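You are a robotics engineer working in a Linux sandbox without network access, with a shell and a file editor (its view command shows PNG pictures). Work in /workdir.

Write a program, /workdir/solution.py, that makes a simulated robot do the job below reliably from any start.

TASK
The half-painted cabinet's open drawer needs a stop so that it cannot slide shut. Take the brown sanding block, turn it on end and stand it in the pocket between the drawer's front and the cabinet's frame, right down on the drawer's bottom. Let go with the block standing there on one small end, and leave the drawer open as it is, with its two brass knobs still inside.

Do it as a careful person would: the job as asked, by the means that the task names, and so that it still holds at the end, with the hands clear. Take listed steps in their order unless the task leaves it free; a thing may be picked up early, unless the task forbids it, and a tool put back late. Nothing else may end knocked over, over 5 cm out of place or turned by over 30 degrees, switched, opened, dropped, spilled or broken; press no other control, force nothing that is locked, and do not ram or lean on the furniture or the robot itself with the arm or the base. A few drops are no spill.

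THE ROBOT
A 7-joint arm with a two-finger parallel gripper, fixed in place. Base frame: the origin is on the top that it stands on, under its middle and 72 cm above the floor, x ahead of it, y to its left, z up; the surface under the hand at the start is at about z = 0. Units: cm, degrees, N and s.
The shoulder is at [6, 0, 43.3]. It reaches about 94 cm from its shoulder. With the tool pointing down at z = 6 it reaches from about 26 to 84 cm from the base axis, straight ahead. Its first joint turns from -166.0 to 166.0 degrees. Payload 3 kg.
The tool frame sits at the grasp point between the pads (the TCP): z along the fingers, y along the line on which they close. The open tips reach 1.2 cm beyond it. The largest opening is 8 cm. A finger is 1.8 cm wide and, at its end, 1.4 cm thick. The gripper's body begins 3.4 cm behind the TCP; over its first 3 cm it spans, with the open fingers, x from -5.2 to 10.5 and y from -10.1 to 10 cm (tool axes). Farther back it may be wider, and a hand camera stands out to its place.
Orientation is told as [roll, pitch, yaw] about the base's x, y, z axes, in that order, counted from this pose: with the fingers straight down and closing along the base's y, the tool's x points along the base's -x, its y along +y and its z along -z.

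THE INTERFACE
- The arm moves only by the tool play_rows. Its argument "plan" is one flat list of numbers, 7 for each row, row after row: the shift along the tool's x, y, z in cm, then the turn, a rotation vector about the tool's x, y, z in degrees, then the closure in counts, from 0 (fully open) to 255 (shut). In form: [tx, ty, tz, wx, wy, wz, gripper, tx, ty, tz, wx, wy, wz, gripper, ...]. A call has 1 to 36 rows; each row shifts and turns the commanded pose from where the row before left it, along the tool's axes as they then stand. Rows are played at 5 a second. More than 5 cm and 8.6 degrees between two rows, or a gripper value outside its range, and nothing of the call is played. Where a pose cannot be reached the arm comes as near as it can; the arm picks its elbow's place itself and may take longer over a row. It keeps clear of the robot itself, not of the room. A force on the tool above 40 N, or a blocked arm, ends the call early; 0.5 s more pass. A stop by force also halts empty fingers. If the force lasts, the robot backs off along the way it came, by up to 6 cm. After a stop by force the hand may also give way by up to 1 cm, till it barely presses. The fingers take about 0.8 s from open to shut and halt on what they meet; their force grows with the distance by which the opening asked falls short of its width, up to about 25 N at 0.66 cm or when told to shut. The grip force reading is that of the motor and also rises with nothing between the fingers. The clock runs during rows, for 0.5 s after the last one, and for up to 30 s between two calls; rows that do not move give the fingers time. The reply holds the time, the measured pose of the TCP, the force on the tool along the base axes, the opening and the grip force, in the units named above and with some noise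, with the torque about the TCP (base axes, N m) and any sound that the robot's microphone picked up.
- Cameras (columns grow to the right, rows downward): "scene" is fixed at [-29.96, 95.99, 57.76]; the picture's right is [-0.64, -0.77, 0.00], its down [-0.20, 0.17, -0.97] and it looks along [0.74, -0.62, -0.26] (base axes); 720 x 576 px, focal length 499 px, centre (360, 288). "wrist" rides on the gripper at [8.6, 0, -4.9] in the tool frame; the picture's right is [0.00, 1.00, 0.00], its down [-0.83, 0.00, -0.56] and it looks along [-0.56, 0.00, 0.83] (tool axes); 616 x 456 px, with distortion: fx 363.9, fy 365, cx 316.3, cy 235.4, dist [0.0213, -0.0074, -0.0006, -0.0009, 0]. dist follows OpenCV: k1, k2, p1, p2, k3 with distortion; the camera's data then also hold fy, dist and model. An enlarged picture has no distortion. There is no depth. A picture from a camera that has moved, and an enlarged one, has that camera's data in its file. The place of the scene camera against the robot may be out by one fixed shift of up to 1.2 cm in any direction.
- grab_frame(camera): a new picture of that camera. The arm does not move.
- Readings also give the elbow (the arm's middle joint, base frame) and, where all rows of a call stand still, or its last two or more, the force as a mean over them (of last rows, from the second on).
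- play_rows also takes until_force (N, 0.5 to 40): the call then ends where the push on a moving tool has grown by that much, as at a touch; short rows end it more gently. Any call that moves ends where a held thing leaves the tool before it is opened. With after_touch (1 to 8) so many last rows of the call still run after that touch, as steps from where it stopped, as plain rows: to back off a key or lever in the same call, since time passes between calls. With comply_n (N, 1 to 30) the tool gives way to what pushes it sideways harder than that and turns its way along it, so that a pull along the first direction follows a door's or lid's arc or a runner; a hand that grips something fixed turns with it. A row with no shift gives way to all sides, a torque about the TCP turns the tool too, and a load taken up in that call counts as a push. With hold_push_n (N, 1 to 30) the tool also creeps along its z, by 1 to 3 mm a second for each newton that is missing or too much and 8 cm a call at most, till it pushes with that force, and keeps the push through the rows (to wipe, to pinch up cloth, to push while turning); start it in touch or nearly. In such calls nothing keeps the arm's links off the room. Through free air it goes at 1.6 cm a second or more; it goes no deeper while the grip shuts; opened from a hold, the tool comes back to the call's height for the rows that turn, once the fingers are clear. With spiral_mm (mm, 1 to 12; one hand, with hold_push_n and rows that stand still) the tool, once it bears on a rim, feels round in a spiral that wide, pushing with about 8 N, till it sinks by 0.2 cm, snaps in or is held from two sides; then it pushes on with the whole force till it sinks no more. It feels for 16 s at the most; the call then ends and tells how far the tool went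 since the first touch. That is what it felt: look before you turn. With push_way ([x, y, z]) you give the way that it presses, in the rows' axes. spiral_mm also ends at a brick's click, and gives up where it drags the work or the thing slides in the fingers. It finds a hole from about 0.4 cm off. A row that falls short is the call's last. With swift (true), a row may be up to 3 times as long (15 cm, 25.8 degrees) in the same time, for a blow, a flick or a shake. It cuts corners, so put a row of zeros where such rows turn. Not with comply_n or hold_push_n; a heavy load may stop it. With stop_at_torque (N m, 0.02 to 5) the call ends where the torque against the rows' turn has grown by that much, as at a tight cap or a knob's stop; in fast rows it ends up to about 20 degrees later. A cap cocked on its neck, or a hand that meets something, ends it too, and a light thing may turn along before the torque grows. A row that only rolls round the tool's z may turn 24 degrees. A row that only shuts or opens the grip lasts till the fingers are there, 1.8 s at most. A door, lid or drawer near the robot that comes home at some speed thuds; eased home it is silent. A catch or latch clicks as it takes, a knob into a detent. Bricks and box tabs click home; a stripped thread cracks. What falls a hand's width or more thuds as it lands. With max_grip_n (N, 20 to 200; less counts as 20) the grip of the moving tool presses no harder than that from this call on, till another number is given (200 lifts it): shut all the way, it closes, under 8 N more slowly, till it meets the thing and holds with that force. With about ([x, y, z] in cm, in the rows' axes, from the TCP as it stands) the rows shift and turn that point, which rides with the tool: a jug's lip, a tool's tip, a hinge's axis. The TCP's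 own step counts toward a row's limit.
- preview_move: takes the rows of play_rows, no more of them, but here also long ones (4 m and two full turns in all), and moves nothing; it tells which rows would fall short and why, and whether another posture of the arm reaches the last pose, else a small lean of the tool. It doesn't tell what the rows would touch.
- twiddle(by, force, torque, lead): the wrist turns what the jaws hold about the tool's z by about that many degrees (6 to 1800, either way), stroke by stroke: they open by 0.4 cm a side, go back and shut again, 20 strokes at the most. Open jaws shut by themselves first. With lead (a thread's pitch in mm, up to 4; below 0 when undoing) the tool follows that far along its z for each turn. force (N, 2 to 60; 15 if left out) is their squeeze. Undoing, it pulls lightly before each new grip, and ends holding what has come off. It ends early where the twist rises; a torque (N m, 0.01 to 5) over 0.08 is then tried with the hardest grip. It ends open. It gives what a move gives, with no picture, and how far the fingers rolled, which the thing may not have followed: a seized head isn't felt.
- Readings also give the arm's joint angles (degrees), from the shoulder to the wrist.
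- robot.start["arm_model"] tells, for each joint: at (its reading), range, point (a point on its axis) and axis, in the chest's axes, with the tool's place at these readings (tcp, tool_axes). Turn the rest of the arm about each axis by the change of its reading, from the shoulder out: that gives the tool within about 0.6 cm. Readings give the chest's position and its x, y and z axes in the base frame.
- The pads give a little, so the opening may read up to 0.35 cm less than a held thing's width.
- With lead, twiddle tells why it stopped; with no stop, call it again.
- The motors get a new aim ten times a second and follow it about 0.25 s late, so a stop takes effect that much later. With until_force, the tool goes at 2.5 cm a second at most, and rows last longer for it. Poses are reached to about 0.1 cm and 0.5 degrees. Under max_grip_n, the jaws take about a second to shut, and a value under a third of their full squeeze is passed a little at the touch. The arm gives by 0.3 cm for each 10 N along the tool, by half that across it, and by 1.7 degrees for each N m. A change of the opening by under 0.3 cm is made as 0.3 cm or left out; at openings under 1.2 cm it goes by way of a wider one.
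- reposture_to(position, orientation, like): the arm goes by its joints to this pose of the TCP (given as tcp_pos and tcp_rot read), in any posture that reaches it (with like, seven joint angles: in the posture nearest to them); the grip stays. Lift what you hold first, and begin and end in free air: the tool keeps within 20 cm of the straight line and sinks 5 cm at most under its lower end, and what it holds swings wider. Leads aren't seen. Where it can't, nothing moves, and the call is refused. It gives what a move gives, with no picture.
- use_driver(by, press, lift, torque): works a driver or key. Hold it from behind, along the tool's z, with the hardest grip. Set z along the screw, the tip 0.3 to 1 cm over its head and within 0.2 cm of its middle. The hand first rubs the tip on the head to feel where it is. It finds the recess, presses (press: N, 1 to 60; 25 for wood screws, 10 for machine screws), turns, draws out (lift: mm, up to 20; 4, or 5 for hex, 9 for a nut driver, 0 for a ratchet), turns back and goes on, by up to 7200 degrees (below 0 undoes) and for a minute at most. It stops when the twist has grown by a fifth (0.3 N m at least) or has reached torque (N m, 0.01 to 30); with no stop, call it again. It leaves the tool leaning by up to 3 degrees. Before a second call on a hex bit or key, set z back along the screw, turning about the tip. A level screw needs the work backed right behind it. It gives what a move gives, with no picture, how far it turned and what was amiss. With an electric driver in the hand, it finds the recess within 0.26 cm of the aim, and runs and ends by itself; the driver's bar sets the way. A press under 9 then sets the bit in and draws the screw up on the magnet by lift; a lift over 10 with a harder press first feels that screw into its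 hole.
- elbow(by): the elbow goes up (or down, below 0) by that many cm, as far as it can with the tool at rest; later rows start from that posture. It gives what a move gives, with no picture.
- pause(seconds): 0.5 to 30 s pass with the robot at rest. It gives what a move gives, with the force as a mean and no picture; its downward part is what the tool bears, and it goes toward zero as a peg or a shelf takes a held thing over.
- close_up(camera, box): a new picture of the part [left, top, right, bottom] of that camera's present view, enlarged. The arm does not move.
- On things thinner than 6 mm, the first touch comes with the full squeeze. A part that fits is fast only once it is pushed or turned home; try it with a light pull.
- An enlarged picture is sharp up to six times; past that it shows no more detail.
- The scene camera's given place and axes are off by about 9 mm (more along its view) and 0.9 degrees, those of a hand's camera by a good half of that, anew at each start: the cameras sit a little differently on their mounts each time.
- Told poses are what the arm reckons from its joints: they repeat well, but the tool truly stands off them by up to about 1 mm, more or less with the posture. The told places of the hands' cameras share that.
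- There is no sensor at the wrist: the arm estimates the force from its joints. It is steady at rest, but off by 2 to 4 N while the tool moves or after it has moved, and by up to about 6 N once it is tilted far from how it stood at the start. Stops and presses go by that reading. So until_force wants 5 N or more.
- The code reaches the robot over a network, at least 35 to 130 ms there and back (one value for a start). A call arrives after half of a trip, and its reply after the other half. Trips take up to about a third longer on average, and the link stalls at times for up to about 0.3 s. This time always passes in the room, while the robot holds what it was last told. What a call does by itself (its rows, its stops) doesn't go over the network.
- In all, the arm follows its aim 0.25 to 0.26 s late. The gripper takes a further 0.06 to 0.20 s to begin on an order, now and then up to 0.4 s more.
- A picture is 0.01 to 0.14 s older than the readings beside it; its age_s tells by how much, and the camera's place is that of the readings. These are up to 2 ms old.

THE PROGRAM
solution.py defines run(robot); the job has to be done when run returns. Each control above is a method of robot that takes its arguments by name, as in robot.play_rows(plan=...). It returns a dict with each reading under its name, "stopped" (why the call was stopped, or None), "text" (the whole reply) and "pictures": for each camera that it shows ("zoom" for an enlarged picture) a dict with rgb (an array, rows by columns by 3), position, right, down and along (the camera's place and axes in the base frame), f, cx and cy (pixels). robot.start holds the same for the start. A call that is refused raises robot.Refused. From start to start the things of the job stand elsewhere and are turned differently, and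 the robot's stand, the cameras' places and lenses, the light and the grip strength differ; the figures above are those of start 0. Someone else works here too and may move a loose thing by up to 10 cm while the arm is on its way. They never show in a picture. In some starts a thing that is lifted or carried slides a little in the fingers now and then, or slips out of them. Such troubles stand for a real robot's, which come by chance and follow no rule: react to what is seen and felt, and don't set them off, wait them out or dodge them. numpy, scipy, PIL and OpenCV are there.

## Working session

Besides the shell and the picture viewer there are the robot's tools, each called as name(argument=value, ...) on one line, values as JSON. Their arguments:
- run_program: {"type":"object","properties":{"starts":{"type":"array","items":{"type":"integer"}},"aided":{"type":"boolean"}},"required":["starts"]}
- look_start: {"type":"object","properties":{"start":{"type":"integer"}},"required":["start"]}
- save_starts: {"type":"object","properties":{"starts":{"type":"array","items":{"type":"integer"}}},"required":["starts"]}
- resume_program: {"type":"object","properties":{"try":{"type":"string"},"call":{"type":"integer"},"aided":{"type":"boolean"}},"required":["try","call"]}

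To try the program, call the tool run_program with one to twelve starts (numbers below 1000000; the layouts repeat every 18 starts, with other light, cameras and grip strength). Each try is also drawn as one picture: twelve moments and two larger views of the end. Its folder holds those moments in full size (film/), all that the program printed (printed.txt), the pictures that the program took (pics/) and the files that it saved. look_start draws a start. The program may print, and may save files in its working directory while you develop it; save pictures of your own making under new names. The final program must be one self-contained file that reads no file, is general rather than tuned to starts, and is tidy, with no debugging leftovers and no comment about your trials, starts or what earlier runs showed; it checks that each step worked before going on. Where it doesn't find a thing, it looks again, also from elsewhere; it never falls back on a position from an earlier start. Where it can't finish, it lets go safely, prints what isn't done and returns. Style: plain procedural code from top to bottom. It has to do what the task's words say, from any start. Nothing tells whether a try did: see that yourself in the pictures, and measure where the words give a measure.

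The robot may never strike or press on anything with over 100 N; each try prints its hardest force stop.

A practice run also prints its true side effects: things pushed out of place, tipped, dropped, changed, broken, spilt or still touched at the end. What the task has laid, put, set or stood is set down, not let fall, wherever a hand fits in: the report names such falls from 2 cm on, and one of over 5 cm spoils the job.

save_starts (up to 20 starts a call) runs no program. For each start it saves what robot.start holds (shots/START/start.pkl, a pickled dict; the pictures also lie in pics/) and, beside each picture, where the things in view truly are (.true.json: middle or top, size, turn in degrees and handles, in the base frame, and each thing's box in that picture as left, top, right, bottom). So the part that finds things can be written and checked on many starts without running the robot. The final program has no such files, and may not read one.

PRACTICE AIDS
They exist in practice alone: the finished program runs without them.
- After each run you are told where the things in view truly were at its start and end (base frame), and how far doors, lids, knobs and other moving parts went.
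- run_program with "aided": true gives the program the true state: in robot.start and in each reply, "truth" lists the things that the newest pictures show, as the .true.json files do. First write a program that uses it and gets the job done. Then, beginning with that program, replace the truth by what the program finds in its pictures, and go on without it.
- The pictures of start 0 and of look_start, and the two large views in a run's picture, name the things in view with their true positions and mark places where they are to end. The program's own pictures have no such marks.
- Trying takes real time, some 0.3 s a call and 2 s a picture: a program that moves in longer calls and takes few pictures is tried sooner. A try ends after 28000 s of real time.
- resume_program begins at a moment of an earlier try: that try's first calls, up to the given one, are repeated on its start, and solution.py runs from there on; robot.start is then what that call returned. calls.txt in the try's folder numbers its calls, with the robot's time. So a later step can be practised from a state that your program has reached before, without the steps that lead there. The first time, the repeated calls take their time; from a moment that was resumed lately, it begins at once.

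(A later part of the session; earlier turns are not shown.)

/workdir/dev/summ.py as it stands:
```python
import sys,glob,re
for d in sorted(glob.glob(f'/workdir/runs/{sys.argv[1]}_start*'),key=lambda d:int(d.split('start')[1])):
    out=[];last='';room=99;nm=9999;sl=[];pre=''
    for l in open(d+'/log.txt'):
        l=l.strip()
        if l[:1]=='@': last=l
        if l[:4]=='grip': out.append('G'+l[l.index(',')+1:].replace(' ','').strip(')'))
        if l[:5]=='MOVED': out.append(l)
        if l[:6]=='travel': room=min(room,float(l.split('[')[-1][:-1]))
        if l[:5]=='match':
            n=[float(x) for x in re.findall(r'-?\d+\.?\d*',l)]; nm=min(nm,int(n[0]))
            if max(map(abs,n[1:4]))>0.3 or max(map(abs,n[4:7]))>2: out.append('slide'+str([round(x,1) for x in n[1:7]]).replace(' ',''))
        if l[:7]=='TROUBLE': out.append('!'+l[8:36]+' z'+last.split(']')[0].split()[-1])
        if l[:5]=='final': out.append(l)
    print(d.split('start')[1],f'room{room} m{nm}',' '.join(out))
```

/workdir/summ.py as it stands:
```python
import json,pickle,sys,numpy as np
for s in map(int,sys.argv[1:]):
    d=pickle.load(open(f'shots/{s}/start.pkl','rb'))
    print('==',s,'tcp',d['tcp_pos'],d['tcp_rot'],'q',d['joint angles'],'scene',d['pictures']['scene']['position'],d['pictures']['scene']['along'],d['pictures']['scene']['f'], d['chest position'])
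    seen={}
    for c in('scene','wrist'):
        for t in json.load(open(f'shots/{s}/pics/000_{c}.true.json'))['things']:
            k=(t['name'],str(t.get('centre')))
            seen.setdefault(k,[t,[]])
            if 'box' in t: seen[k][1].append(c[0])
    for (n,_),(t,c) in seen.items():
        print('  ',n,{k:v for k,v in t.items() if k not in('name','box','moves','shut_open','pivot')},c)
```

run_program(starts=[1001,1002,1003,1004,1005,1006,1007,1008,1009,1010,1011,1012])

```text
start 1001: the program ran to its end; ended at 224 s after 154 calls; force stops 0; side effects: none; picture: runs/028_start1001/film.png
truly, at the start (base frame, cm): sanding block middle [36.4, 62.3, 1.5], turned -94.0 degrees; drawer top [46.5, 30.2, 42.4], turned -90.0 degrees; wet paint brush middle [54.6, 17.7, 53.7], turned 91.0 degrees; spare brass knob middle [45.0, 20.0, 43.7], turned -90.0 degrees; cabinet drawer middle [45.7, 30.2, 45.1], slid to 13.0 (shut 0.0, open 13.0); brass drop pull middle [36.0, 30.1, 44.4], turned to 0.0 degrees (shut 0.0, open 150.0); spare brass knob middle [45.0, 41.0, 43.7], turned -90.0 degrees; mirrored cabinet middle [61.5, 30.2, 34.1], turned -90.0 degrees
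truly, at the end (base frame, cm): sanding block middle [46.8, 30.1, 47.9], turned -180.0 degrees; drawer top [46.5, 30.2, 42.4], turned -90.0 degrees; wet paint brush middle [54.6, 17.7, 53.7], turned 91.0 degrees; cabinet drawer middle [45.7, 30.2, 45.1], slid to 13.0 (shut 0.0, open 13.0); brass drop pull middle [36.0, 30.1, 44.4], turned to -0.0 degrees (shut 0.0, open 150.0); spare brass knob middle [45.0, 20.0, 43.7], turned -90.0 degrees; spare brass knob middle [45.0, 41.0, 43.7], turned -90.0 degrees
truly, parts that move: cabinet drawer slides from 0 (shut) to 130 (open) mm: 130 at the start, 130 to 130 on the way, 130 at the end; brass drop pull turns from 0 (shut) to 150 (open) degrees: 0 at the start, 0 to 0 on the way, -0 at the end; mirror door turns from 0 (shut) to 120 (open) degrees: 0 at the start, 0 to 0 on the way, 0 at the end; water mister trigger turns from 0 (shut) to 20 (open) degrees: -0 at the start, -0 to -0 on the way, -0 at the end
Setback: the block has slipped out of the fingers.
The block has slid toward the fingertips: it is set down and taken again.
Done: the block stands in the pocket, and the drawer is open with both knobs in it.

start 1002: the program ran to its end; ended at 207 s after 135 calls; force stops 0; side effects: none; picture: runs/028_start1002/film.png
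truly, at the start (base frame, cm): sanding block middle [73.5, 15.0, 1.5], turned -103.0 degrees; drawer top [54.3, -11.5, 42.4], turned -135.0 degrees; brass drop pull middle [46.7, -4.1, 44.4], turned to 0.0 degrees (shut 0.0, open 150.0); cabinet drawer middle [53.7, -10.9, 45.1], slid to 13.0 (shut 0.0, open 13.0); spare brass knob middle [60.8, -2.8, 43.7], turned -135.0 degrees; spare brass knob middle [46.0, -17.7, 43.7], turned -135.0 degrees; wet paint brush middle [51.1, -26.1, 53.7], turned 46.0 degrees; mirrored cabinet middle [64.9, -22.1, 34.1], turned -135.0 degrees; mirror door middle [58.7, -16.1, 25.1], turned to 0.0 degrees (shut 0.0, open 120.0)
truly, at the end (base frame, cm): sanding block middle [54.3, -11.6, 47.9], turned 135.0 degrees; drawer top [54.3, -11.5, 42.4], turned -135.0 degrees; wet paint brush middle [51.1, -26.1, 53.7], turned 46.0 degrees; cabinet drawer middle [53.7, -10.9, 45.1], slid to 13.0 (shut 0.0, open 13.0); brass drop pull middle [46.7, -4.1, 44.4], turned to 0.0 degrees (shut 0.0, open 150.0); spare brass knob middle [46.0, -17.7, 43.7], turned -135.0 degrees; spare brass knob middle [60.8, -2.8, 43.7], turned -135.0 degrees
truly, parts that move: brass drop pull turns from 0 (shut) to 150 (open) degrees: 0 at the start, 0 to 0 on the way, 0 at the end; cabinet drawer slides from 0 (shut) to 130 (open) mm: 130 at the start, 130 to 130 on the way, 130 at the end; mirror door turns from 0 (shut) to 120 (open) degrees: 0 at the start, 0 to 0 on the way, 0 at the end; desk fan vanes turns from 0 (shut) to 180 (open) degrees: 0 at the start, 0 to 0 on the way, 0 at the end; desk fan speed dial turns from 0 (shut) to 120 (open) degrees: 0 at the start, 0 to 0 on the way, 0 at the end
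Setback: the block is not where it was.
Done: the block stands in the pocket, and the drawer is open with both knobs in it.

start 1003: the program ran to its end; ended at 166 s after 110 calls; force stops 0; side effects: none; picture: runs/028_start1003/film.png
truly, at the start (base frame, cm): sanding block middle [42.5, -9.4, 1.5], turned 64.0 degrees; brass drop pull middle [36.0, -39.9, 44.4], turned to 0.0 degrees (shut 0.0, open 150.0); cabinet drawer middle [45.7, -39.8, 45.1], slid to 13.0 (shut 0.0, open 13.0); wet paint brush middle [54.6, -52.3, 53.7], turned 91.0 degrees
truly, at the end (base frame, cm): sanding block middle [46.7, -39.8, 47.9], turned 0.0 degrees; spare brass knob middle [45.0, -29.0, 43.7], turned -90.0 degrees; wet paint brush middle [54.6, -52.3, 53.7], turned 91.0 degrees; cabinet drawer middle [45.7, -39.8, 45.1], slid to 13.0 (shut 0.0, open 13.0); brass drop pull middle [36.0, -39.9, 44.4], turned to -0.0 degrees (shut 0.0, open 150.0); spare brass knob middle [45.0, -50.0, 43.7], turned -90.0 degrees
truly, parts that move: brass drop pull turns from 0 (shut) to 150 (open) degrees: 0 at the start, 0 to 0 on the way, -0 at the end; cabinet drawer slides from 0 (shut) to 130 (open) mm: 130 at the start, 130 to 130 on the way, 130 at the end; desk fan vanes turns from 0 (shut) to 180 (open) degrees: 0 at the start, 0 to 0 on the way, 0 at the end; mirror door turns from 0 (shut) to 120 (open) degrees: 0 at the start, 0 to 0 on the way, 0 at the end; water mister trigger turns from 0 (shut) to 20 (open) degrees: -0 at the start, -0 to -0 on the way, -0 at the end; desk fan speed dial turns from 0 (shut) to 120 (open) degrees: 0 at the start, 0 to 0 on the way, 0 at the end
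Setback: the block is not where it was.
Done: the block stands in the pocket, and the drawer is open with both knobs in it.

start 1004: the program ran to its end; ended at 179 s after 118 calls; force stops 0; side effects: none; picture: runs/028_start1004/film.png
truly, at the start (base frame, cm): sanding block middle [42.4, 59.8, 1.5], turned 44.0 degrees; brass drop pull middle [36.0, 30.1, 44.4], turned to 0.0 degrees (shut 0.0, open 150.0); cabinet drawer middle [45.7, 30.2, 45.1], slid to 13.0 (shut 0.0, open 13.0); spare brass knob middle [45.0, 41.0, 43.7], turned -90.0 degrees; spare brass knob middle [45.0, 20.0, 43.7], turned -90.0 degrees; wet paint brush middle [54.6, 17.7, 53.7], turned 91.0 degrees
truly, at the end (base frame, cm): sanding block middle [46.9, 30.2, 47.9], turned 0.0 degrees; drawer top [46.5, 30.2, 42.4], turned -90.0 degrees; wet paint brush middle [54.6, 17.7, 53.7], turned 91.0 degrees; cabinet drawer middle [45.7, 30.2, 45.1], slid to 13.0 (shut 0.0, open 13.0); brass drop pull middle [36.0, 30.1, 44.4], turned to 0.0 degrees (shut 0.0, open 150.0); spare brass knob middle [45.0, 20.0, 43.7], turned -90.0 degrees; spare brass knob middle [45.0, 41.0, 43.7], turned -90.0 degrees
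truly, parts that move: brass drop pull turns from 0 (shut) to 150 (open) degrees: 0 at the start, 0 to 0 on the way, 0 at the end; cabinet drawer slides from 0 (shut) to 130 (open) mm: 130 at the start, 130 to 130 on the way, 130 at the end; mirror door turns from 0 (shut) to 120 (open) degrees: 0 at the start, 0 to 0 on the way, 0 at the end; desk fan vanes turns from 0 (shut) to 180 (open) degrees: 0 at the start, 0 to 0 on the way, 0 at the end; desk fan speed dial turns from 0 (shut) to 120 (open) degrees: 0 at the start, 0 to 0 on the way, 0 at the end
Done: the block stands in the pocket, and the drawer is open with both knobs in it.

start 1005: the program ran to its end; ended at 158 s after 110 calls; force stops 0; side effects: none; picture: runs/028_start1005/film.png
truly, at the start (base frame, cm): sanding block middle [39.0, 61.3, 1.5], turned -89.0 degrees; brass drop pull middle [36.0, 30.1, 44.4], turned to 0.0 degrees (shut 0.0, open 150.0); cabinet drawer middle [45.7, 30.2, 45.1], slid to 13.0 (shut 0.0, open 13.0); wet paint brush middle [54.6, 17.7, 53.7], turned 91.0 degrees
truly, at the end (base frame, cm): sanding block middle [46.7, 30.2, 47.9], turned 0.0 degrees; drawer top [46.5, 30.2, 42.4], turned -90.0 degrees; wet paint brush middle [54.6, 17.7, 53.7], turned 91.0 degrees; cabinet drawer middle [45.7, 30.2, 45.1], slid to 13.0 (shut 0.0, open 13.0); brass drop pull middle [36.0, 30.1, 44.4], turned to 0.0 degrees (shut 0.0, open 150.0); spare brass knob middle [45.0, 20.0, 43.7], turned -90.0 degrees; spare brass knob middle [45.0, 41.0, 43.7], turned -90.0 degrees
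truly, parts that move: brass drop pull turns from 0 (shut) to 150 (open) degrees: 0 at the start, 0 to 0 on the way, 0 at the end; cabinet drawer slides from 0 (shut) to 130 (open) mm: 130 at the start, 130 to 130 on the way, 130 at the end; mirror door turns from 0 (shut) to 120 (open) degrees: 0 at the start, 0 to 0 on the way, 0 at the end; desk fan speed dial turns from 0 (shut) to 120 (open) degrees: 0 at the start, 0 to 0 on the way, 0 at the end
Setback: the block is not where it was.
Done: the block stands in the pocket, and the drawer is open with both knobs in it.

start 1006: the program ran to its end; ended at 134 s after 89 calls; force stops 0; side effects: none; picture: runs/028_start1006/film.png
truly, at the start (base frame, cm): sanding block middle [56.2, -43.2, 1.5], turned -122.0 degrees; drawer top [30.2, -46.5, 42.4], turned 180.0 degrees; wet paint brush middle [17.7, -54.6, 53.7], turned 1.0 degrees; cabinet drawer middle [30.2, -45.7, 45.1], slid to 13.0 (shut 0.0, open 13.0); spare brass knob middle [20.0, -45.0, 43.7], turned 180.0 degrees; brass drop pull middle [30.1, -36.0, 44.4], turned to 0.0 degrees (shut 0.0, open 150.0); spare brass knob middle [41.0, -45.0, 43.7], turned 180.0 degrees; mirrored cabinet middle [30.2, -61.5, 34.1], turned 180.0 degrees; mirror door middle [30.2, -52.9, 25.1], turned to 0.0 degrees (shut 0.0, open 120.0)
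truly, at the end (base frame, cm): sanding block middle [30.4, -46.9, 47.9], turned -90.0 degrees; drawer top [30.2, -46.5, 42.4], turned 180.0 degrees; wet paint brush middle [17.7, -54.6, 53.7], turned 1.0 degrees; cabinet drawer middle [30.2, -45.7, 45.1], slid to 13.0 (shut 0.0, open 13.0); brass drop pull middle [30.1, -36.0, 44.4], turned to 0.0 degrees (shut 0.0, open 150.0); spare brass knob middle [20.0, -45.0, 43.7], turned 180.0 degrees; spare brass knob middle [41.0, -45.0, 43.7], turned 180.0 degrees
truly, parts that move: cabinet drawer slides from 0 (shut) to 130 (open) mm: 130 at the start, 130 to 130 on the way, 130 at the end; brass drop pull turns from 0 (shut) to 150 (open) degrees: 0 at the start, 0 to 0 on the way, 0 at the end; mirror door turns from 0 (shut) to 120 (open) degrees: 0 at the start, 0 to 0 on the way, 0 at the end
Done: the block stands in the pocket, and the drawer is open with both knobs in it.

start 1007: the program ran to its end; ended at 129 s after 88 calls; force stops 0; side effects: none; picture: runs/028_start1007/film.png
truly, at the start (base frame, cm): sanding block middle [37.0, 57.1, 1.5], turned -152.0 degrees; brass drop pull middle [36.0, 25.1, 44.4], turned to 0.0 degrees (shut 0.0, open 150.0)
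truly, at the end (base frame, cm): sanding block middle [46.7, 25.3, 47.9], turned -180.0 degrees; drawer top [46.5, 25.2, 42.4], turned -90.0 degrees; wet paint brush middle [54.6, 12.7, 53.7], turned 91.0 degrees; cabinet drawer middle [45.7, 25.2, 45.1], slid to 13.0 (shut 0.0, open 13.0); brass drop pull middle [36.0, 25.1, 44.4], turned to 0.0 degrees (shut 0.0, open 150.0); spare brass knob middle [45.0, 15.0, 43.7], turned -90.0 degrees; spare brass knob middle [45.0, 36.0, 43.7], turned -90.0 degrees
truly, parts that move: brass drop pull turns from 0 (shut) to 150 (open) degrees: 0 at the start, 0 to 0 on the way, 0 at the end; cabinet drawer slides from 0 (shut) to 130 (open) mm: 130 at the start, 130 to 130 on the way, 130 at the end; mirror door turns from 0 (shut) to 120 (open) degrees: 0 at the start, 0 to 0 on the way, 0 at the end; water mister trigger turns from 0 (shut) to 20 (open) degrees: -0 at the start, -0 to -0 on the way, -0 at the end
Done: the block stands in the pocket, and the drawer is open with both knobs in it.

start 1008: the program ran to its end; ended at 206 s after 140 calls; force stops 0; side effects: none; picture: runs/028_start1008/film.png
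truly, at the start (base frame, cm): sanding block middle [37.3, 63.5, 1.5], turned -136.0 degrees
truly, at the end (base frame, cm): sanding block middle [46.6, 35.3, 47.9], turned -180.0 degrees; wet paint brush middle [54.6, 22.7, 53.7], turned 91.0 degrees; spare brass knob middle [45.0, 25.0, 43.7], turned -90.0 degrees; cabinet drawer middle [45.7, 35.2, 45.1], slid to 13.0 (shut 0.0, open 13.0); brass drop pull middle [36.0, 35.1, 44.4], turned to -0.0 degrees (shut 0.0, open 150.0); spare brass knob middle [45.0, 46.0, 43.7], turned -90.0 degrees; mirrored cabinet middle [61.5, 35.2, 34.1], turned -90.0 degrees
truly, parts that move: cabinet drawer slides from 0 (shut) to 130 (open) mm: 130 at the start, 130 to 130 on the way, 130 at the end; brass drop pull turns from 0 (shut) to 150 (open) degrees: 0 at the start, 0 to 0 on the way, -0 at the end; mirror door turns from 0 (shut) to 120 (open) degrees: 0 at the start, 0 to 0 on the way, 0 at the end; desk fan speed dial turns from 0 (shut) to 120 (open) degrees: 0 at the start, 0 to 0 on the way, 0 at the end
Setback: the block is not where it was.
Done: the block stands in the pocket, and the drawer is open with both knobs in it.

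start 1009: the program ran to its end; ended at 160 s after 115 calls; force stops 0; side effects: none; picture: runs/028_start1009/film.png
truly, at the start (base frame, cm): sanding block middle [52.8, -40.7, 1.5], turned 150.0 degrees; drawer top [25.2, -46.5, 42.4], turned 180.0 degrees; wet paint brush middle [12.7, -54.6, 53.7], turned 1.0 degrees; spare brass knob middle [15.0, -45.0, 43.7], turned 180.0 degrees; cabinet drawer middle [25.2, -45.7, 45.1], slid to 13.0 (shut 0.0, open 13.0); brass drop pull middle [25.1, -36.0, 44.4], turned to 0.0 degrees (shut 0.0, open 150.0); spare brass knob middle [36.0, -45.0, 43.7], turned 180.0 degrees
truly, at the end (base frame, cm): sanding block middle [25.3, -46.7, 47.9], turned -90.0 degrees; drawer top [25.2, -46.5, 42.4], turned 180.0 degrees; wet paint brush middle [12.7, -54.6, 53.7], turned 1.0 degrees; cabinet drawer middle [25.2, -45.7, 45.1], slid to 13.0 (shut 0.0, open 13.0); brass drop pull middle [25.1, -36.0, 44.4], turned to -0.0 degrees (shut 0.0, open 150.0); spare brass knob middle [15.0, -45.0, 43.7], turned 180.0 degrees; spare brass knob middle [36.0, -45.0, 43.7], turned 180.0 degrees
truly, parts that move: cabinet drawer slides from 0 (shut) to 130 (open) mm: 130 at the start, 130 to 130 on the way, 130 at the end; brass drop pull turns from 0 (shut) to 150 (open) degrees: 0 at the start, 0 to 0 on the way, -0 at the end; mirror door turns from 0 (shut) to 120 (open) degrees: 0 at the start, 0 to 0 on the way, 0 at the end; desk fan speed dial turns from 0 (shut) to 120 (open) degrees: 0 at the start, 0 to 0 on the way, 0 at the end; desk fan vanes turns from 0 (shut) to 180 (open) degrees: 0 at the start, 0 to 0 on the way, 0 at the end
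Done: the block stands in the pocket, and the drawer is open with both knobs in it.

start 1010: the program ran to its end; ended at 205 s after 136 calls; force stops 0; side effects: none; picture: runs/028_start1010/film.png
truly, at the start (base frame, cm): sanding block middle [74.6, 14.7, 1.5], turned 110.0 degrees; brass drop pull middle [46.7, -4.1, 44.4], turned to 0.0 degrees (shut 0.0, open 150.0); cabinet drawer middle [53.7, -10.9, 45.1], slid to 13.0 (shut 0.0, open 13.0); spare brass knob middle [46.0, -17.7, 43.7], turned -135.0 degrees; wet paint brush middle [51.1, -26.1, 53.7], turned 46.0 degrees
truly, at the end (base frame, cm): sanding block middle [54.6, -11.8, 47.9], turned 135.0 degrees; drawer top [54.3, -11.5, 42.4], turned -135.0 degrees; wet paint brush middle [51.1, -26.1, 53.7], turned 46.0 degrees; cabinet drawer middle [53.7, -10.9, 45.1], slid to 13.0 (shut 0.0, open 13.0); brass drop pull middle [46.7, -4.1, 44.4], turned to 0.0 degrees (shut 0.0, open 150.0); spare brass knob middle [46.0, -17.7, 43.7], turned -135.0 degrees; spare brass knob middle [60.8, -2.8, 43.7], turned -135.0 degrees
truly, parts that move: brass drop pull turns from 0 (shut) to 150 (open) degrees: 0 at the start, 0 to 0 on the way, 0 at the end; cabinet drawer slides from 0 (shut) to 130 (open) mm: 130 at the start, 130 to 130 on the way, 130 at the end; mirror door turns from 0 (shut) to 120 (open) degrees: 0 at the start, 0 to 0 on the way, 0 at the end; desk fan vanes turns from 0 (shut) to 180 (open) degrees: 0 at the start, 0 to 0 on the way, 0 at the end; desk fan speed dial turns from 0 (shut) to 120 (open) degrees: 0 at the start, 0 to 0 on the way, 0 at the end
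Setback: the block has slipped out of the fingers.
The block has slid toward the fingertips: it is set down and taken again.
Done: the block stands in the pocket, and the drawer is open with both knobs in it.

start 1011: the program ran to its end; ended at 129 s after 90 calls; force stops 0; side effects: none; picture: runs/028_start1011/film.png
truly, at the start (base frame, cm): sanding block middle [39.4, 59.7, 1.5], turned -48.0 degrees; drawer top [46.5, 30.2, 42.4], turned -90.0 degrees; wet paint brush middle [54.6, 17.7, 53.7], turned 91.0 degrees; cabinet drawer middle [45.7, 30.2, 45.1], slid to 13.0 (shut 0.0, open 13.0); brass drop pull middle [36.0, 30.1, 44.4], turned to 0.0 degrees (shut 0.0, open 150.0); spare brass knob middle [45.0, 20.0, 43.7], turned -90.0 degrees; spare brass knob middle [45.0, 41.0, 43.7], turned -90.0 degrees; mirrored cabinet middle [61.5, 30.2, 34.1], turned -90.0 degrees; mirror door middle [52.9, 30.2, 25.1], turned to 0.0 degrees (shut 0.0, open 120.0)
truly, at the end (base frame, cm): sanding block middle [46.7, 30.2, 47.9], turned 0.0 degrees; drawer top [46.5, 30.2, 42.4], turned -90.0 degrees; wet paint brush middle [54.6, 17.7, 53.7], turned 91.0 degrees; cabinet drawer middle [45.7, 30.2, 45.1], slid to 13.0 (shut 0.0, open 13.0); brass drop pull middle [36.0, 30.1, 44.4], turned to -0.0 degrees (shut 0.0, open 150.0); spare brass knob middle [45.0, 20.0, 43.7], turned -90.0 degrees; spare brass knob middle [45.0, 41.0, 43.7], turned -90.0 degrees
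truly, parts that move: cabinet drawer slides from 0 (shut) to 130 (open) mm: 130 at the start, 130 to 130 on the way, 130 at the end; brass drop pull turns from 0 (shut) to 150 (open) degrees: 0 at the start, 0 to 0 on the way, -0 at the end; mirror door turns from 0 (shut) to 120 (open) degrees: 0 at the start, 0 to 0 on the way, 0 at the end; water mister trigger turns from 0 (shut) to 20 (open) degrees: -0 at the start, -0 to -0 on the way, -0 at the end
Done: the block stands in the pocket, and the drawer is open with both knobs in it.

start 1012: the program ran to its end; ended at 130 s after 88 calls; force stops 0; side effects: none; picture: runs/028_start1012/film.png
truly, at the start (base frame, cm): sanding block middle [36.0, 49.1, 1.5], turned -156.0 degrees; drawer top [46.5, 25.2, 42.4], turned -90.0 degrees; spare brass knob middle [45.0, 36.0, 43.7], turned -90.0 degrees; cabinet drawer middle [45.7, 25.2, 45.1], slid to 13.0 (shut 0.0, open 13.0); brass drop pull middle [36.0, 25.1, 44.4], turned to 0.0 degrees (shut 0.0, open 150.0); wet paint brush middle [54.6, 12.7, 53.7], turned 91.0 degrees; spare brass knob middle [45.0, 15.0, 43.7], turned -90.0 degrees; mirrored cabinet middle [61.5, 25.2, 34.1], turned -90.0 degrees
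truly, at the end (base frame, cm): sanding block middle [46.6, 25.2, 47.9], turned 0.0 degrees; wet paint brush middle [54.6, 12.7, 53.7], turned 91.0 degrees; cabinet drawer middle [45.7, 25.2, 45.1], slid to 13.0 (shut 0.0, open 13.0); brass drop pull middle [36.0, 25.1, 44.4], turned to 0.0 degrees (shut 0.0, open 150.0); spare brass knob middle [45.0, 15.0, 43.7], turned -90.0 degrees; spare brass knob middle [45.0, 36.0, 43.7], turned -90.0 degrees
truly, parts that move: cabinet drawer slides from 0 (shut) to 130 (open) mm: 130 at the start, 130 to 130 on the way, 130 at the end; brass drop pull turns from 0 (shut) to 150 (open) degrees: 0 at the start, 0 to 0 on the way, 0 at the end; mirror door turns from 0 (shut) to 120 (open) degrees: 0 at the start, 0 to 0 on the way, 0 at the end
Done: the block stands in the pocket, and the drawer is open with both knobs in it.
```

```bash
cd /workdir/dev; n=$(ls ../runs | tail -1 | cut -c1-3); echo $n; python summ.py $n
```

```text
028
1001 room2.9 m89 G0,180,5.0 !the block has slipped out of z9.32 G0,180,5.0 slide[-0.0,-0.0,0.6,-0.1,-0.1,-0.5] G40,180,2.7 G12,0,2.7 slide[2.9,-0.0,-0.1,-0.4,0.2,0.1] !slid z15.75 G12,0,2.7 final [-5.2  -0.07 48.05] 0.1
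1002 room3.1 m192 G35,180,2.7 !the block is not where it wa z9.4 G0,180,2.0 slide[0.0,0.0,0.6,-0.1,-0.2,-0.0] G40,180,2.7 G12,0,2.7 final [-5.43  0.05 48.05] 0.1
1003 room0.9 m105 G35,180,2.7 !the block is not where it wa z6.39 G35,180,2.7 G12,0,2.7 final [-5.41 -0.04 48.01] 0.1
1004 room2.3 m141 G20,180,2.0 slide[-0.0,-0.0,0.3,-0.0,-0.1,-0.0] G40,180,2.7 G12,0,2.7 final [-5.44  0.03 48.14] 0.1
1005 room3.1 m65 G0,180,5.0 !the block is not where it wa z9.42 G40,180,2.7 slide[-0.3,-0.0,0.0,-0.2,-0.1,-0.2] G12,0,2.7 final [-5.4  -0.01 48.08] 0.1
1006 room3.1 m168 G40,180,2.7 G12,0,2.7 final [-5.29  0.03 48.08] 0.1
1007 room2.8 m129 G35,180,2.7 G12,0,2.7 final [-5.55 -0.03 48.1 ] 0.2
1008 room2.3 m34 G0,180,5.0 slide[0.1,-0.0,0.5,-0.9,-0.5,0.0] G40,180,2.7 !the block is not where it wa z6.35 G18,0,2.4 G12,0,2.7 final [-5.43 -0.06 48.12] 0.1
1009 room2.8 m222 G20,180,2.0 G40,180,2.7 G12,0,2.7 final [-5.18 -0.06 48.05] 0.1
1010 room2.1 m78 G18,0,2.4 !the block has slipped out of z7.35 G45,180,2.7 G12,0,2.7 slide[3.1,-0.0,-0.1,-0.0,0.0,-0.2] !slid z15.8 G12,0,2.7 final [-5.4  -0.01 48.  ] 0.1
1011 room3.1 m108 G35,180,2.7 G12,0,2.7 final [-5.29  0.02 47.91] 0.3
1012 room2.8 m61 G18,0,2.4 G12,0,2.7 final [-5.56 -0.02 48.09] 0.1
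```

```bash
cd /workdir/dev; python mk.py ../solution.py; wc -l ../solution.py; grep -n -i "DBG\|pickle\|open(\|log(" ../solution.py | head; sed -n 1,200p ../solution.py
```

```text
unused globals ['run']
1487 lines
1486 ../solution.py
135:    red, green, blue = np.log(rgb[(rgb.min(2) > 25) & (rgb.max(2) < 248)]).T
396:        drop = sum(np.abs(slope(channel)) for channel in cv2.split(np.log(view["rgb"] + 12))) / 1.5
415:    grain = cv2.cornerMinEigenVal(np.log(view["grey"] + 12).astype(np.float32), 5)
522:    shade = np.log(view["grey"] + 12)
619:        image, weight = np.log(each["grey"] + 12), np.where(mask, 1e-4, 1).astype(np.float32)
"""Stand the sanding block on end in the cabinet's open drawer.

The block is taken with a slanted grip, stood on a clear spot of the bench, taken again
from above and lowered into the drawer. Units are cm, degrees and N; poses are 4 x 4 matrices.
"""
import itertools

import cv2
import numpy as np
from scipy import ndimage
from scipy.optimize import least_squares, minimize
from scipy.sparse.csgraph import dijkstra
from scipy.spatial import cKDTree
from scipy.spatial.transform import Rotation

# The block's axes are its length, width and thickness.
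BLOCK = np.array([11.0, 6.2, 3.0])
BLOCK_ROUNDING = np.array([0.6, 0.6, 0.4])  # of the edges along each axis

# The cabinet's frame lies on the bench under the middle of its front: x to the back, y to the left.
HALF_WIDTH, HALF_INNER, DEPTH, TOP = 18.85, 16.7, 19.0, 51.8
SIDE_CREST = [(0, 43), (0, 52.6), (3.4, 53), (5.4, 53.8), (7, 55.7), (8.8, 58.4), (10.6, 59.5), (12.5, 59.5),
              (12.8, 62.1), (14.3, 65.2), (16, 67.1), (19, 68.1), (19, TOP)]
SIDE_FOOT = [(19, 0), (15, 0), (14.3, 3.2), (12.2, 4.6), (6.8, 4.6), (4.7, 3.2), (4, 0), (0, 0)]
RAILS = [(9.8, 56.2), (15.8, 63.7)]
DRAWER_TRAVEL, DRAWER_FRONT = 13.0, 1.9
DRAWER_UNDER, DRAWER_BOTTOM, DRAWER_RIM = 41.6, 42.4, 50.4
WOOD, TEAL, WOOD_OR_TEAL, MIRROR = 1, 2, 3, 4

KNOB_RADIUS = 1.35
OPEN, SHUT = 0, 255
MOST_STEPS, MOST_SETBACKS = 50, 12
OVER_BENCH, OVER_DRAWER = 7.5, 11.5
ANY_BEARING = dict.fromkeys(range(0, 360, 30), 0)
# Grips, the preferred one first: (cost, slant of the fingers, roll, distance from the end that is to be the top).
GRIPS_LYING = [(0, 40, 180, 2.7), (0.5, 45, 180, 2.7), (1.5, 35, 180, 2.7), (0, 0, 180, 5.0), (1, 0, 180, 2.0),
               (1, 0, 0, 2.0), (1, 20, 180, 2.0), (2, 18, 0, 2.4), (3, -18, 180, 2.0), (3, -18, 0, 2.0)]
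GRIPS_STANDING = [(0, 12, 0, 2.7), (1, 20, 0, 2.6), (1, 0, 0, 2.8), (3, 30, 0, 2.5), (8, 12, 90, 2.4)]

DOWN = np.diag([-1.0, 1.0, -1.0])
UP = np.array([0.0, 0.0, 1.0])
CORNERS = np.array(list(itertools.product((-0.5, 0.5), repeat=3)))
BLOCK_GRID = np.array(list(itertools.product(np.linspace(-0.5, 0.5, 5), repeat=3))) * BLOCK


class Trouble(Exception):
    """A step did not work."""


class NoWay(Trouble):
    """The arm cannot get there without touching something; it has not moved."""


# ---------------------------------------------------------------- geometry

def turn(axes, angles):
    return Rotation.from_euler(axes, angles, degrees=True).as_matrix()


def pose(position=(0, 0, 0), rotation=np.eye(3)):
    matrix = np.eye(4)
    matrix[:3, :3], matrix[:3, 3] = rotation, position
    return matrix


def apply(matrix, points):
    return np.asarray(points, float) @ matrix[:3, :3].T + matrix[:3, 3]


def within(matrix, points):
    return (np.asarray(points, float) - matrix[:3, 3]) @ matrix[:3, :3]


def nudge(values):
    """The pose of a shift and a rotation vector, given as six numbers."""
    return pose(values[:3], Rotation.from_rotvec(values[3:6], degrees=True).as_matrix())


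def raised(matrix, height):
    return pose(height * UP) @ matrix


def difference(a, b):
    """How far two poses are apart, in cm and in degrees."""
    return (np.linalg.norm(a[:3, 3] - b[:3, 3]),
            np.degrees(Rotation.from_matrix(a[:3, :3].T @ b[:3, :3]).magnitude()))


def differ(a, b, distance, angle):
    """Whether two poses are more than this distance or this angle apart."""
    return np.greater(difference(a, b), (distance, angle)).any()


def heading(vector):
    return np.degrees(np.arctan2(vector[1], vector[0]))


def wrapped(angle, period=360):
    return (angle + period / 2) % period - period / 2


def lean(vector):
    """The angle of a unit vector from straight down."""
    return np.degrees(np.arccos(np.clip(-vector[2], -1, 1)))


def tilt(block):
    """The angle by which the block's lowest face is off level."""
    return np.degrees(np.arccos(min(np.abs(block[2, :3]).max(), 1)))


def lowest(block):
    """The height of the block's lowest corner."""
    return block[2, 3] - np.abs(block[2, :3]) @ BLOCK / 2


def on_bench(block):
    return block[2, 3] < DRAWER_UNDER


def box_distance(points, low, high):
    beyond = np.maximum(np.asarray(low) - points, points - np.asarray(high))
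    return np.linalg.norm(np.maximum(beyond, 0), axis=-1) + np.minimum(beyond.max(-1), 0)


def block_distance(block, points):
    return box_distance(within(block, points), -BLOCK / 2, BLOCK / 2)


# ---------------------------------------------------------------- pictures

def colour_cast(picture):
    """How a camera renders grey: the commonest pale colour in a wide view of bench and walls."""
    rgb = cv2.GaussianBlur(np.asarray(picture["rgb"], np.float32), (0, 0), 1.5)
    red, green, blue = np.log(rgb[(rgb.min(2) > 25) & (rgb.max(2) < 248)]).T
    counts, _, _ = np.histogram2d(red - green, blue - green, 81, [(-0.405, 0.405)] * 2)
    redder, bluer = np.unravel_index(ndimage.gaussian_filter(counts, 2.5).argmax(), counts.shape)
    cast = np.exp(np.float32([redder, 40, bluer]) / 100)
    return cast / cast.mean()


def make_view(picture, cast):
    """A picture with its camera's pose, its lens and its colours balanced on the grey surroundings."""
    raw = cv2.GaussianBlur(np.asarray(picture["rgb"], np.float32), (0, 0), 0.7)
    rgb, glare = raw / cast, raw.max(2) > 248
    grey = rgb[(rgb.min(2) > np.maximum(0.85 * rgb.max(2), 50)) & ~glare]
    if len(grey) > 200:
        rgb = rgb / np.median(grey / grey.mean(1, keepdims=True), axis=0)
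    hue, saturation, value = cv2.split(cv2.cvtColor(rgb / 255, cv2.COLOR_RGB2HSV))
    axes = Rotation.from_matrix(np.column_stack([picture["right"], picture["down"], picture["along"]])).as_matrix()
    return {"pose": pose(picture["position"], axes), "rgb": rgb, "grey": rgb.mean(2),
            "hue": hue, "saturation": saturation, "value": value, "glare": glare,
            "focal": np.array([picture["f"], picture.get("fy", picture["f"])]),
            "centre": np.array([picture["cx"], picture["cy"]]) - 0.5,
            "dist": np.asarray(picture.get("dist", np.zeros(5)), float),
            "covered": np.zeros(hue.shape, bool)}


def project(view, points):
    local = within(view["pose"], points)
    depth = np.maximum(local[..., 2], 0.5)
    x, y = local[..., 0] / depth, local[..., 1] / depth
    k1, k2, p1, p2, k3 = view["dist"]
    r2 = np.minimum(x * x + y * y, 1.5)
    gain = 1 + r2 * (k1 + r2 * (k2 + r2 * k3)) + 2 * (p1 * np.clip(y, -1, 1) + p2 * np.clip(x, -1, 1))
    return np.stack([x * gain + p2 * r2, y * gain + p1 * r2], -1) * view["focal"] + view["centre"]


def rays(view, pixels):
    """The directions, in the base frame, in which these pixels look."""
    flat = (np.asarray(pixels, float).reshape(-1, 1, 2) - view["centre"]) / view["focal"]
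    flat = cv2.undistortPoints(flat, np.eye(3), view["dist"])[:, 0]
    return np.column_stack([flat, np.ones(len(flat))]) @ view["pose"][:3, :3].T


def on_level(view, pixels, height):
    origin, way = view["pose"][:3, 3], rays(view, pixels)
    return origin + way * ((height - origin[2]) / np.minimum(way[:, 2:], -1e-3))


def sample(image, pixels, outside=0.0):
    return ndimage.map_coordinates(image, [pixels[..., 1], pixels[..., 0]], np.float32, order=1, cval=outside)


def fill(canvas, pixels, label):
    cv2.fillPoly(canvas, [np.round(np.clip(pixels, -3e4, 3e4) * 16).astype(np.int32)], label, shift=4)


def hull_mask(view, points):
    canvas = np.zeros(view["grey"].shape, np.uint8)
    fill(canvas, cv2.convexHull(project(view, points).astype(np.float32))[:, 0], 1)
    return canvas > 0


def grown(mask, pixels):
    return cv2.dilate(mask.astype(np.uint8), cv2.getStructuringElement(cv2.MORPH_ELLIPSE, (2 * pixels + 1,) * 2)) > 0


def coloured(view, hues, saturations):
    return ((view["hue"] > hues[0]) & (view["hue"] < hues[1]) & (view["value"] > 0.08)
```

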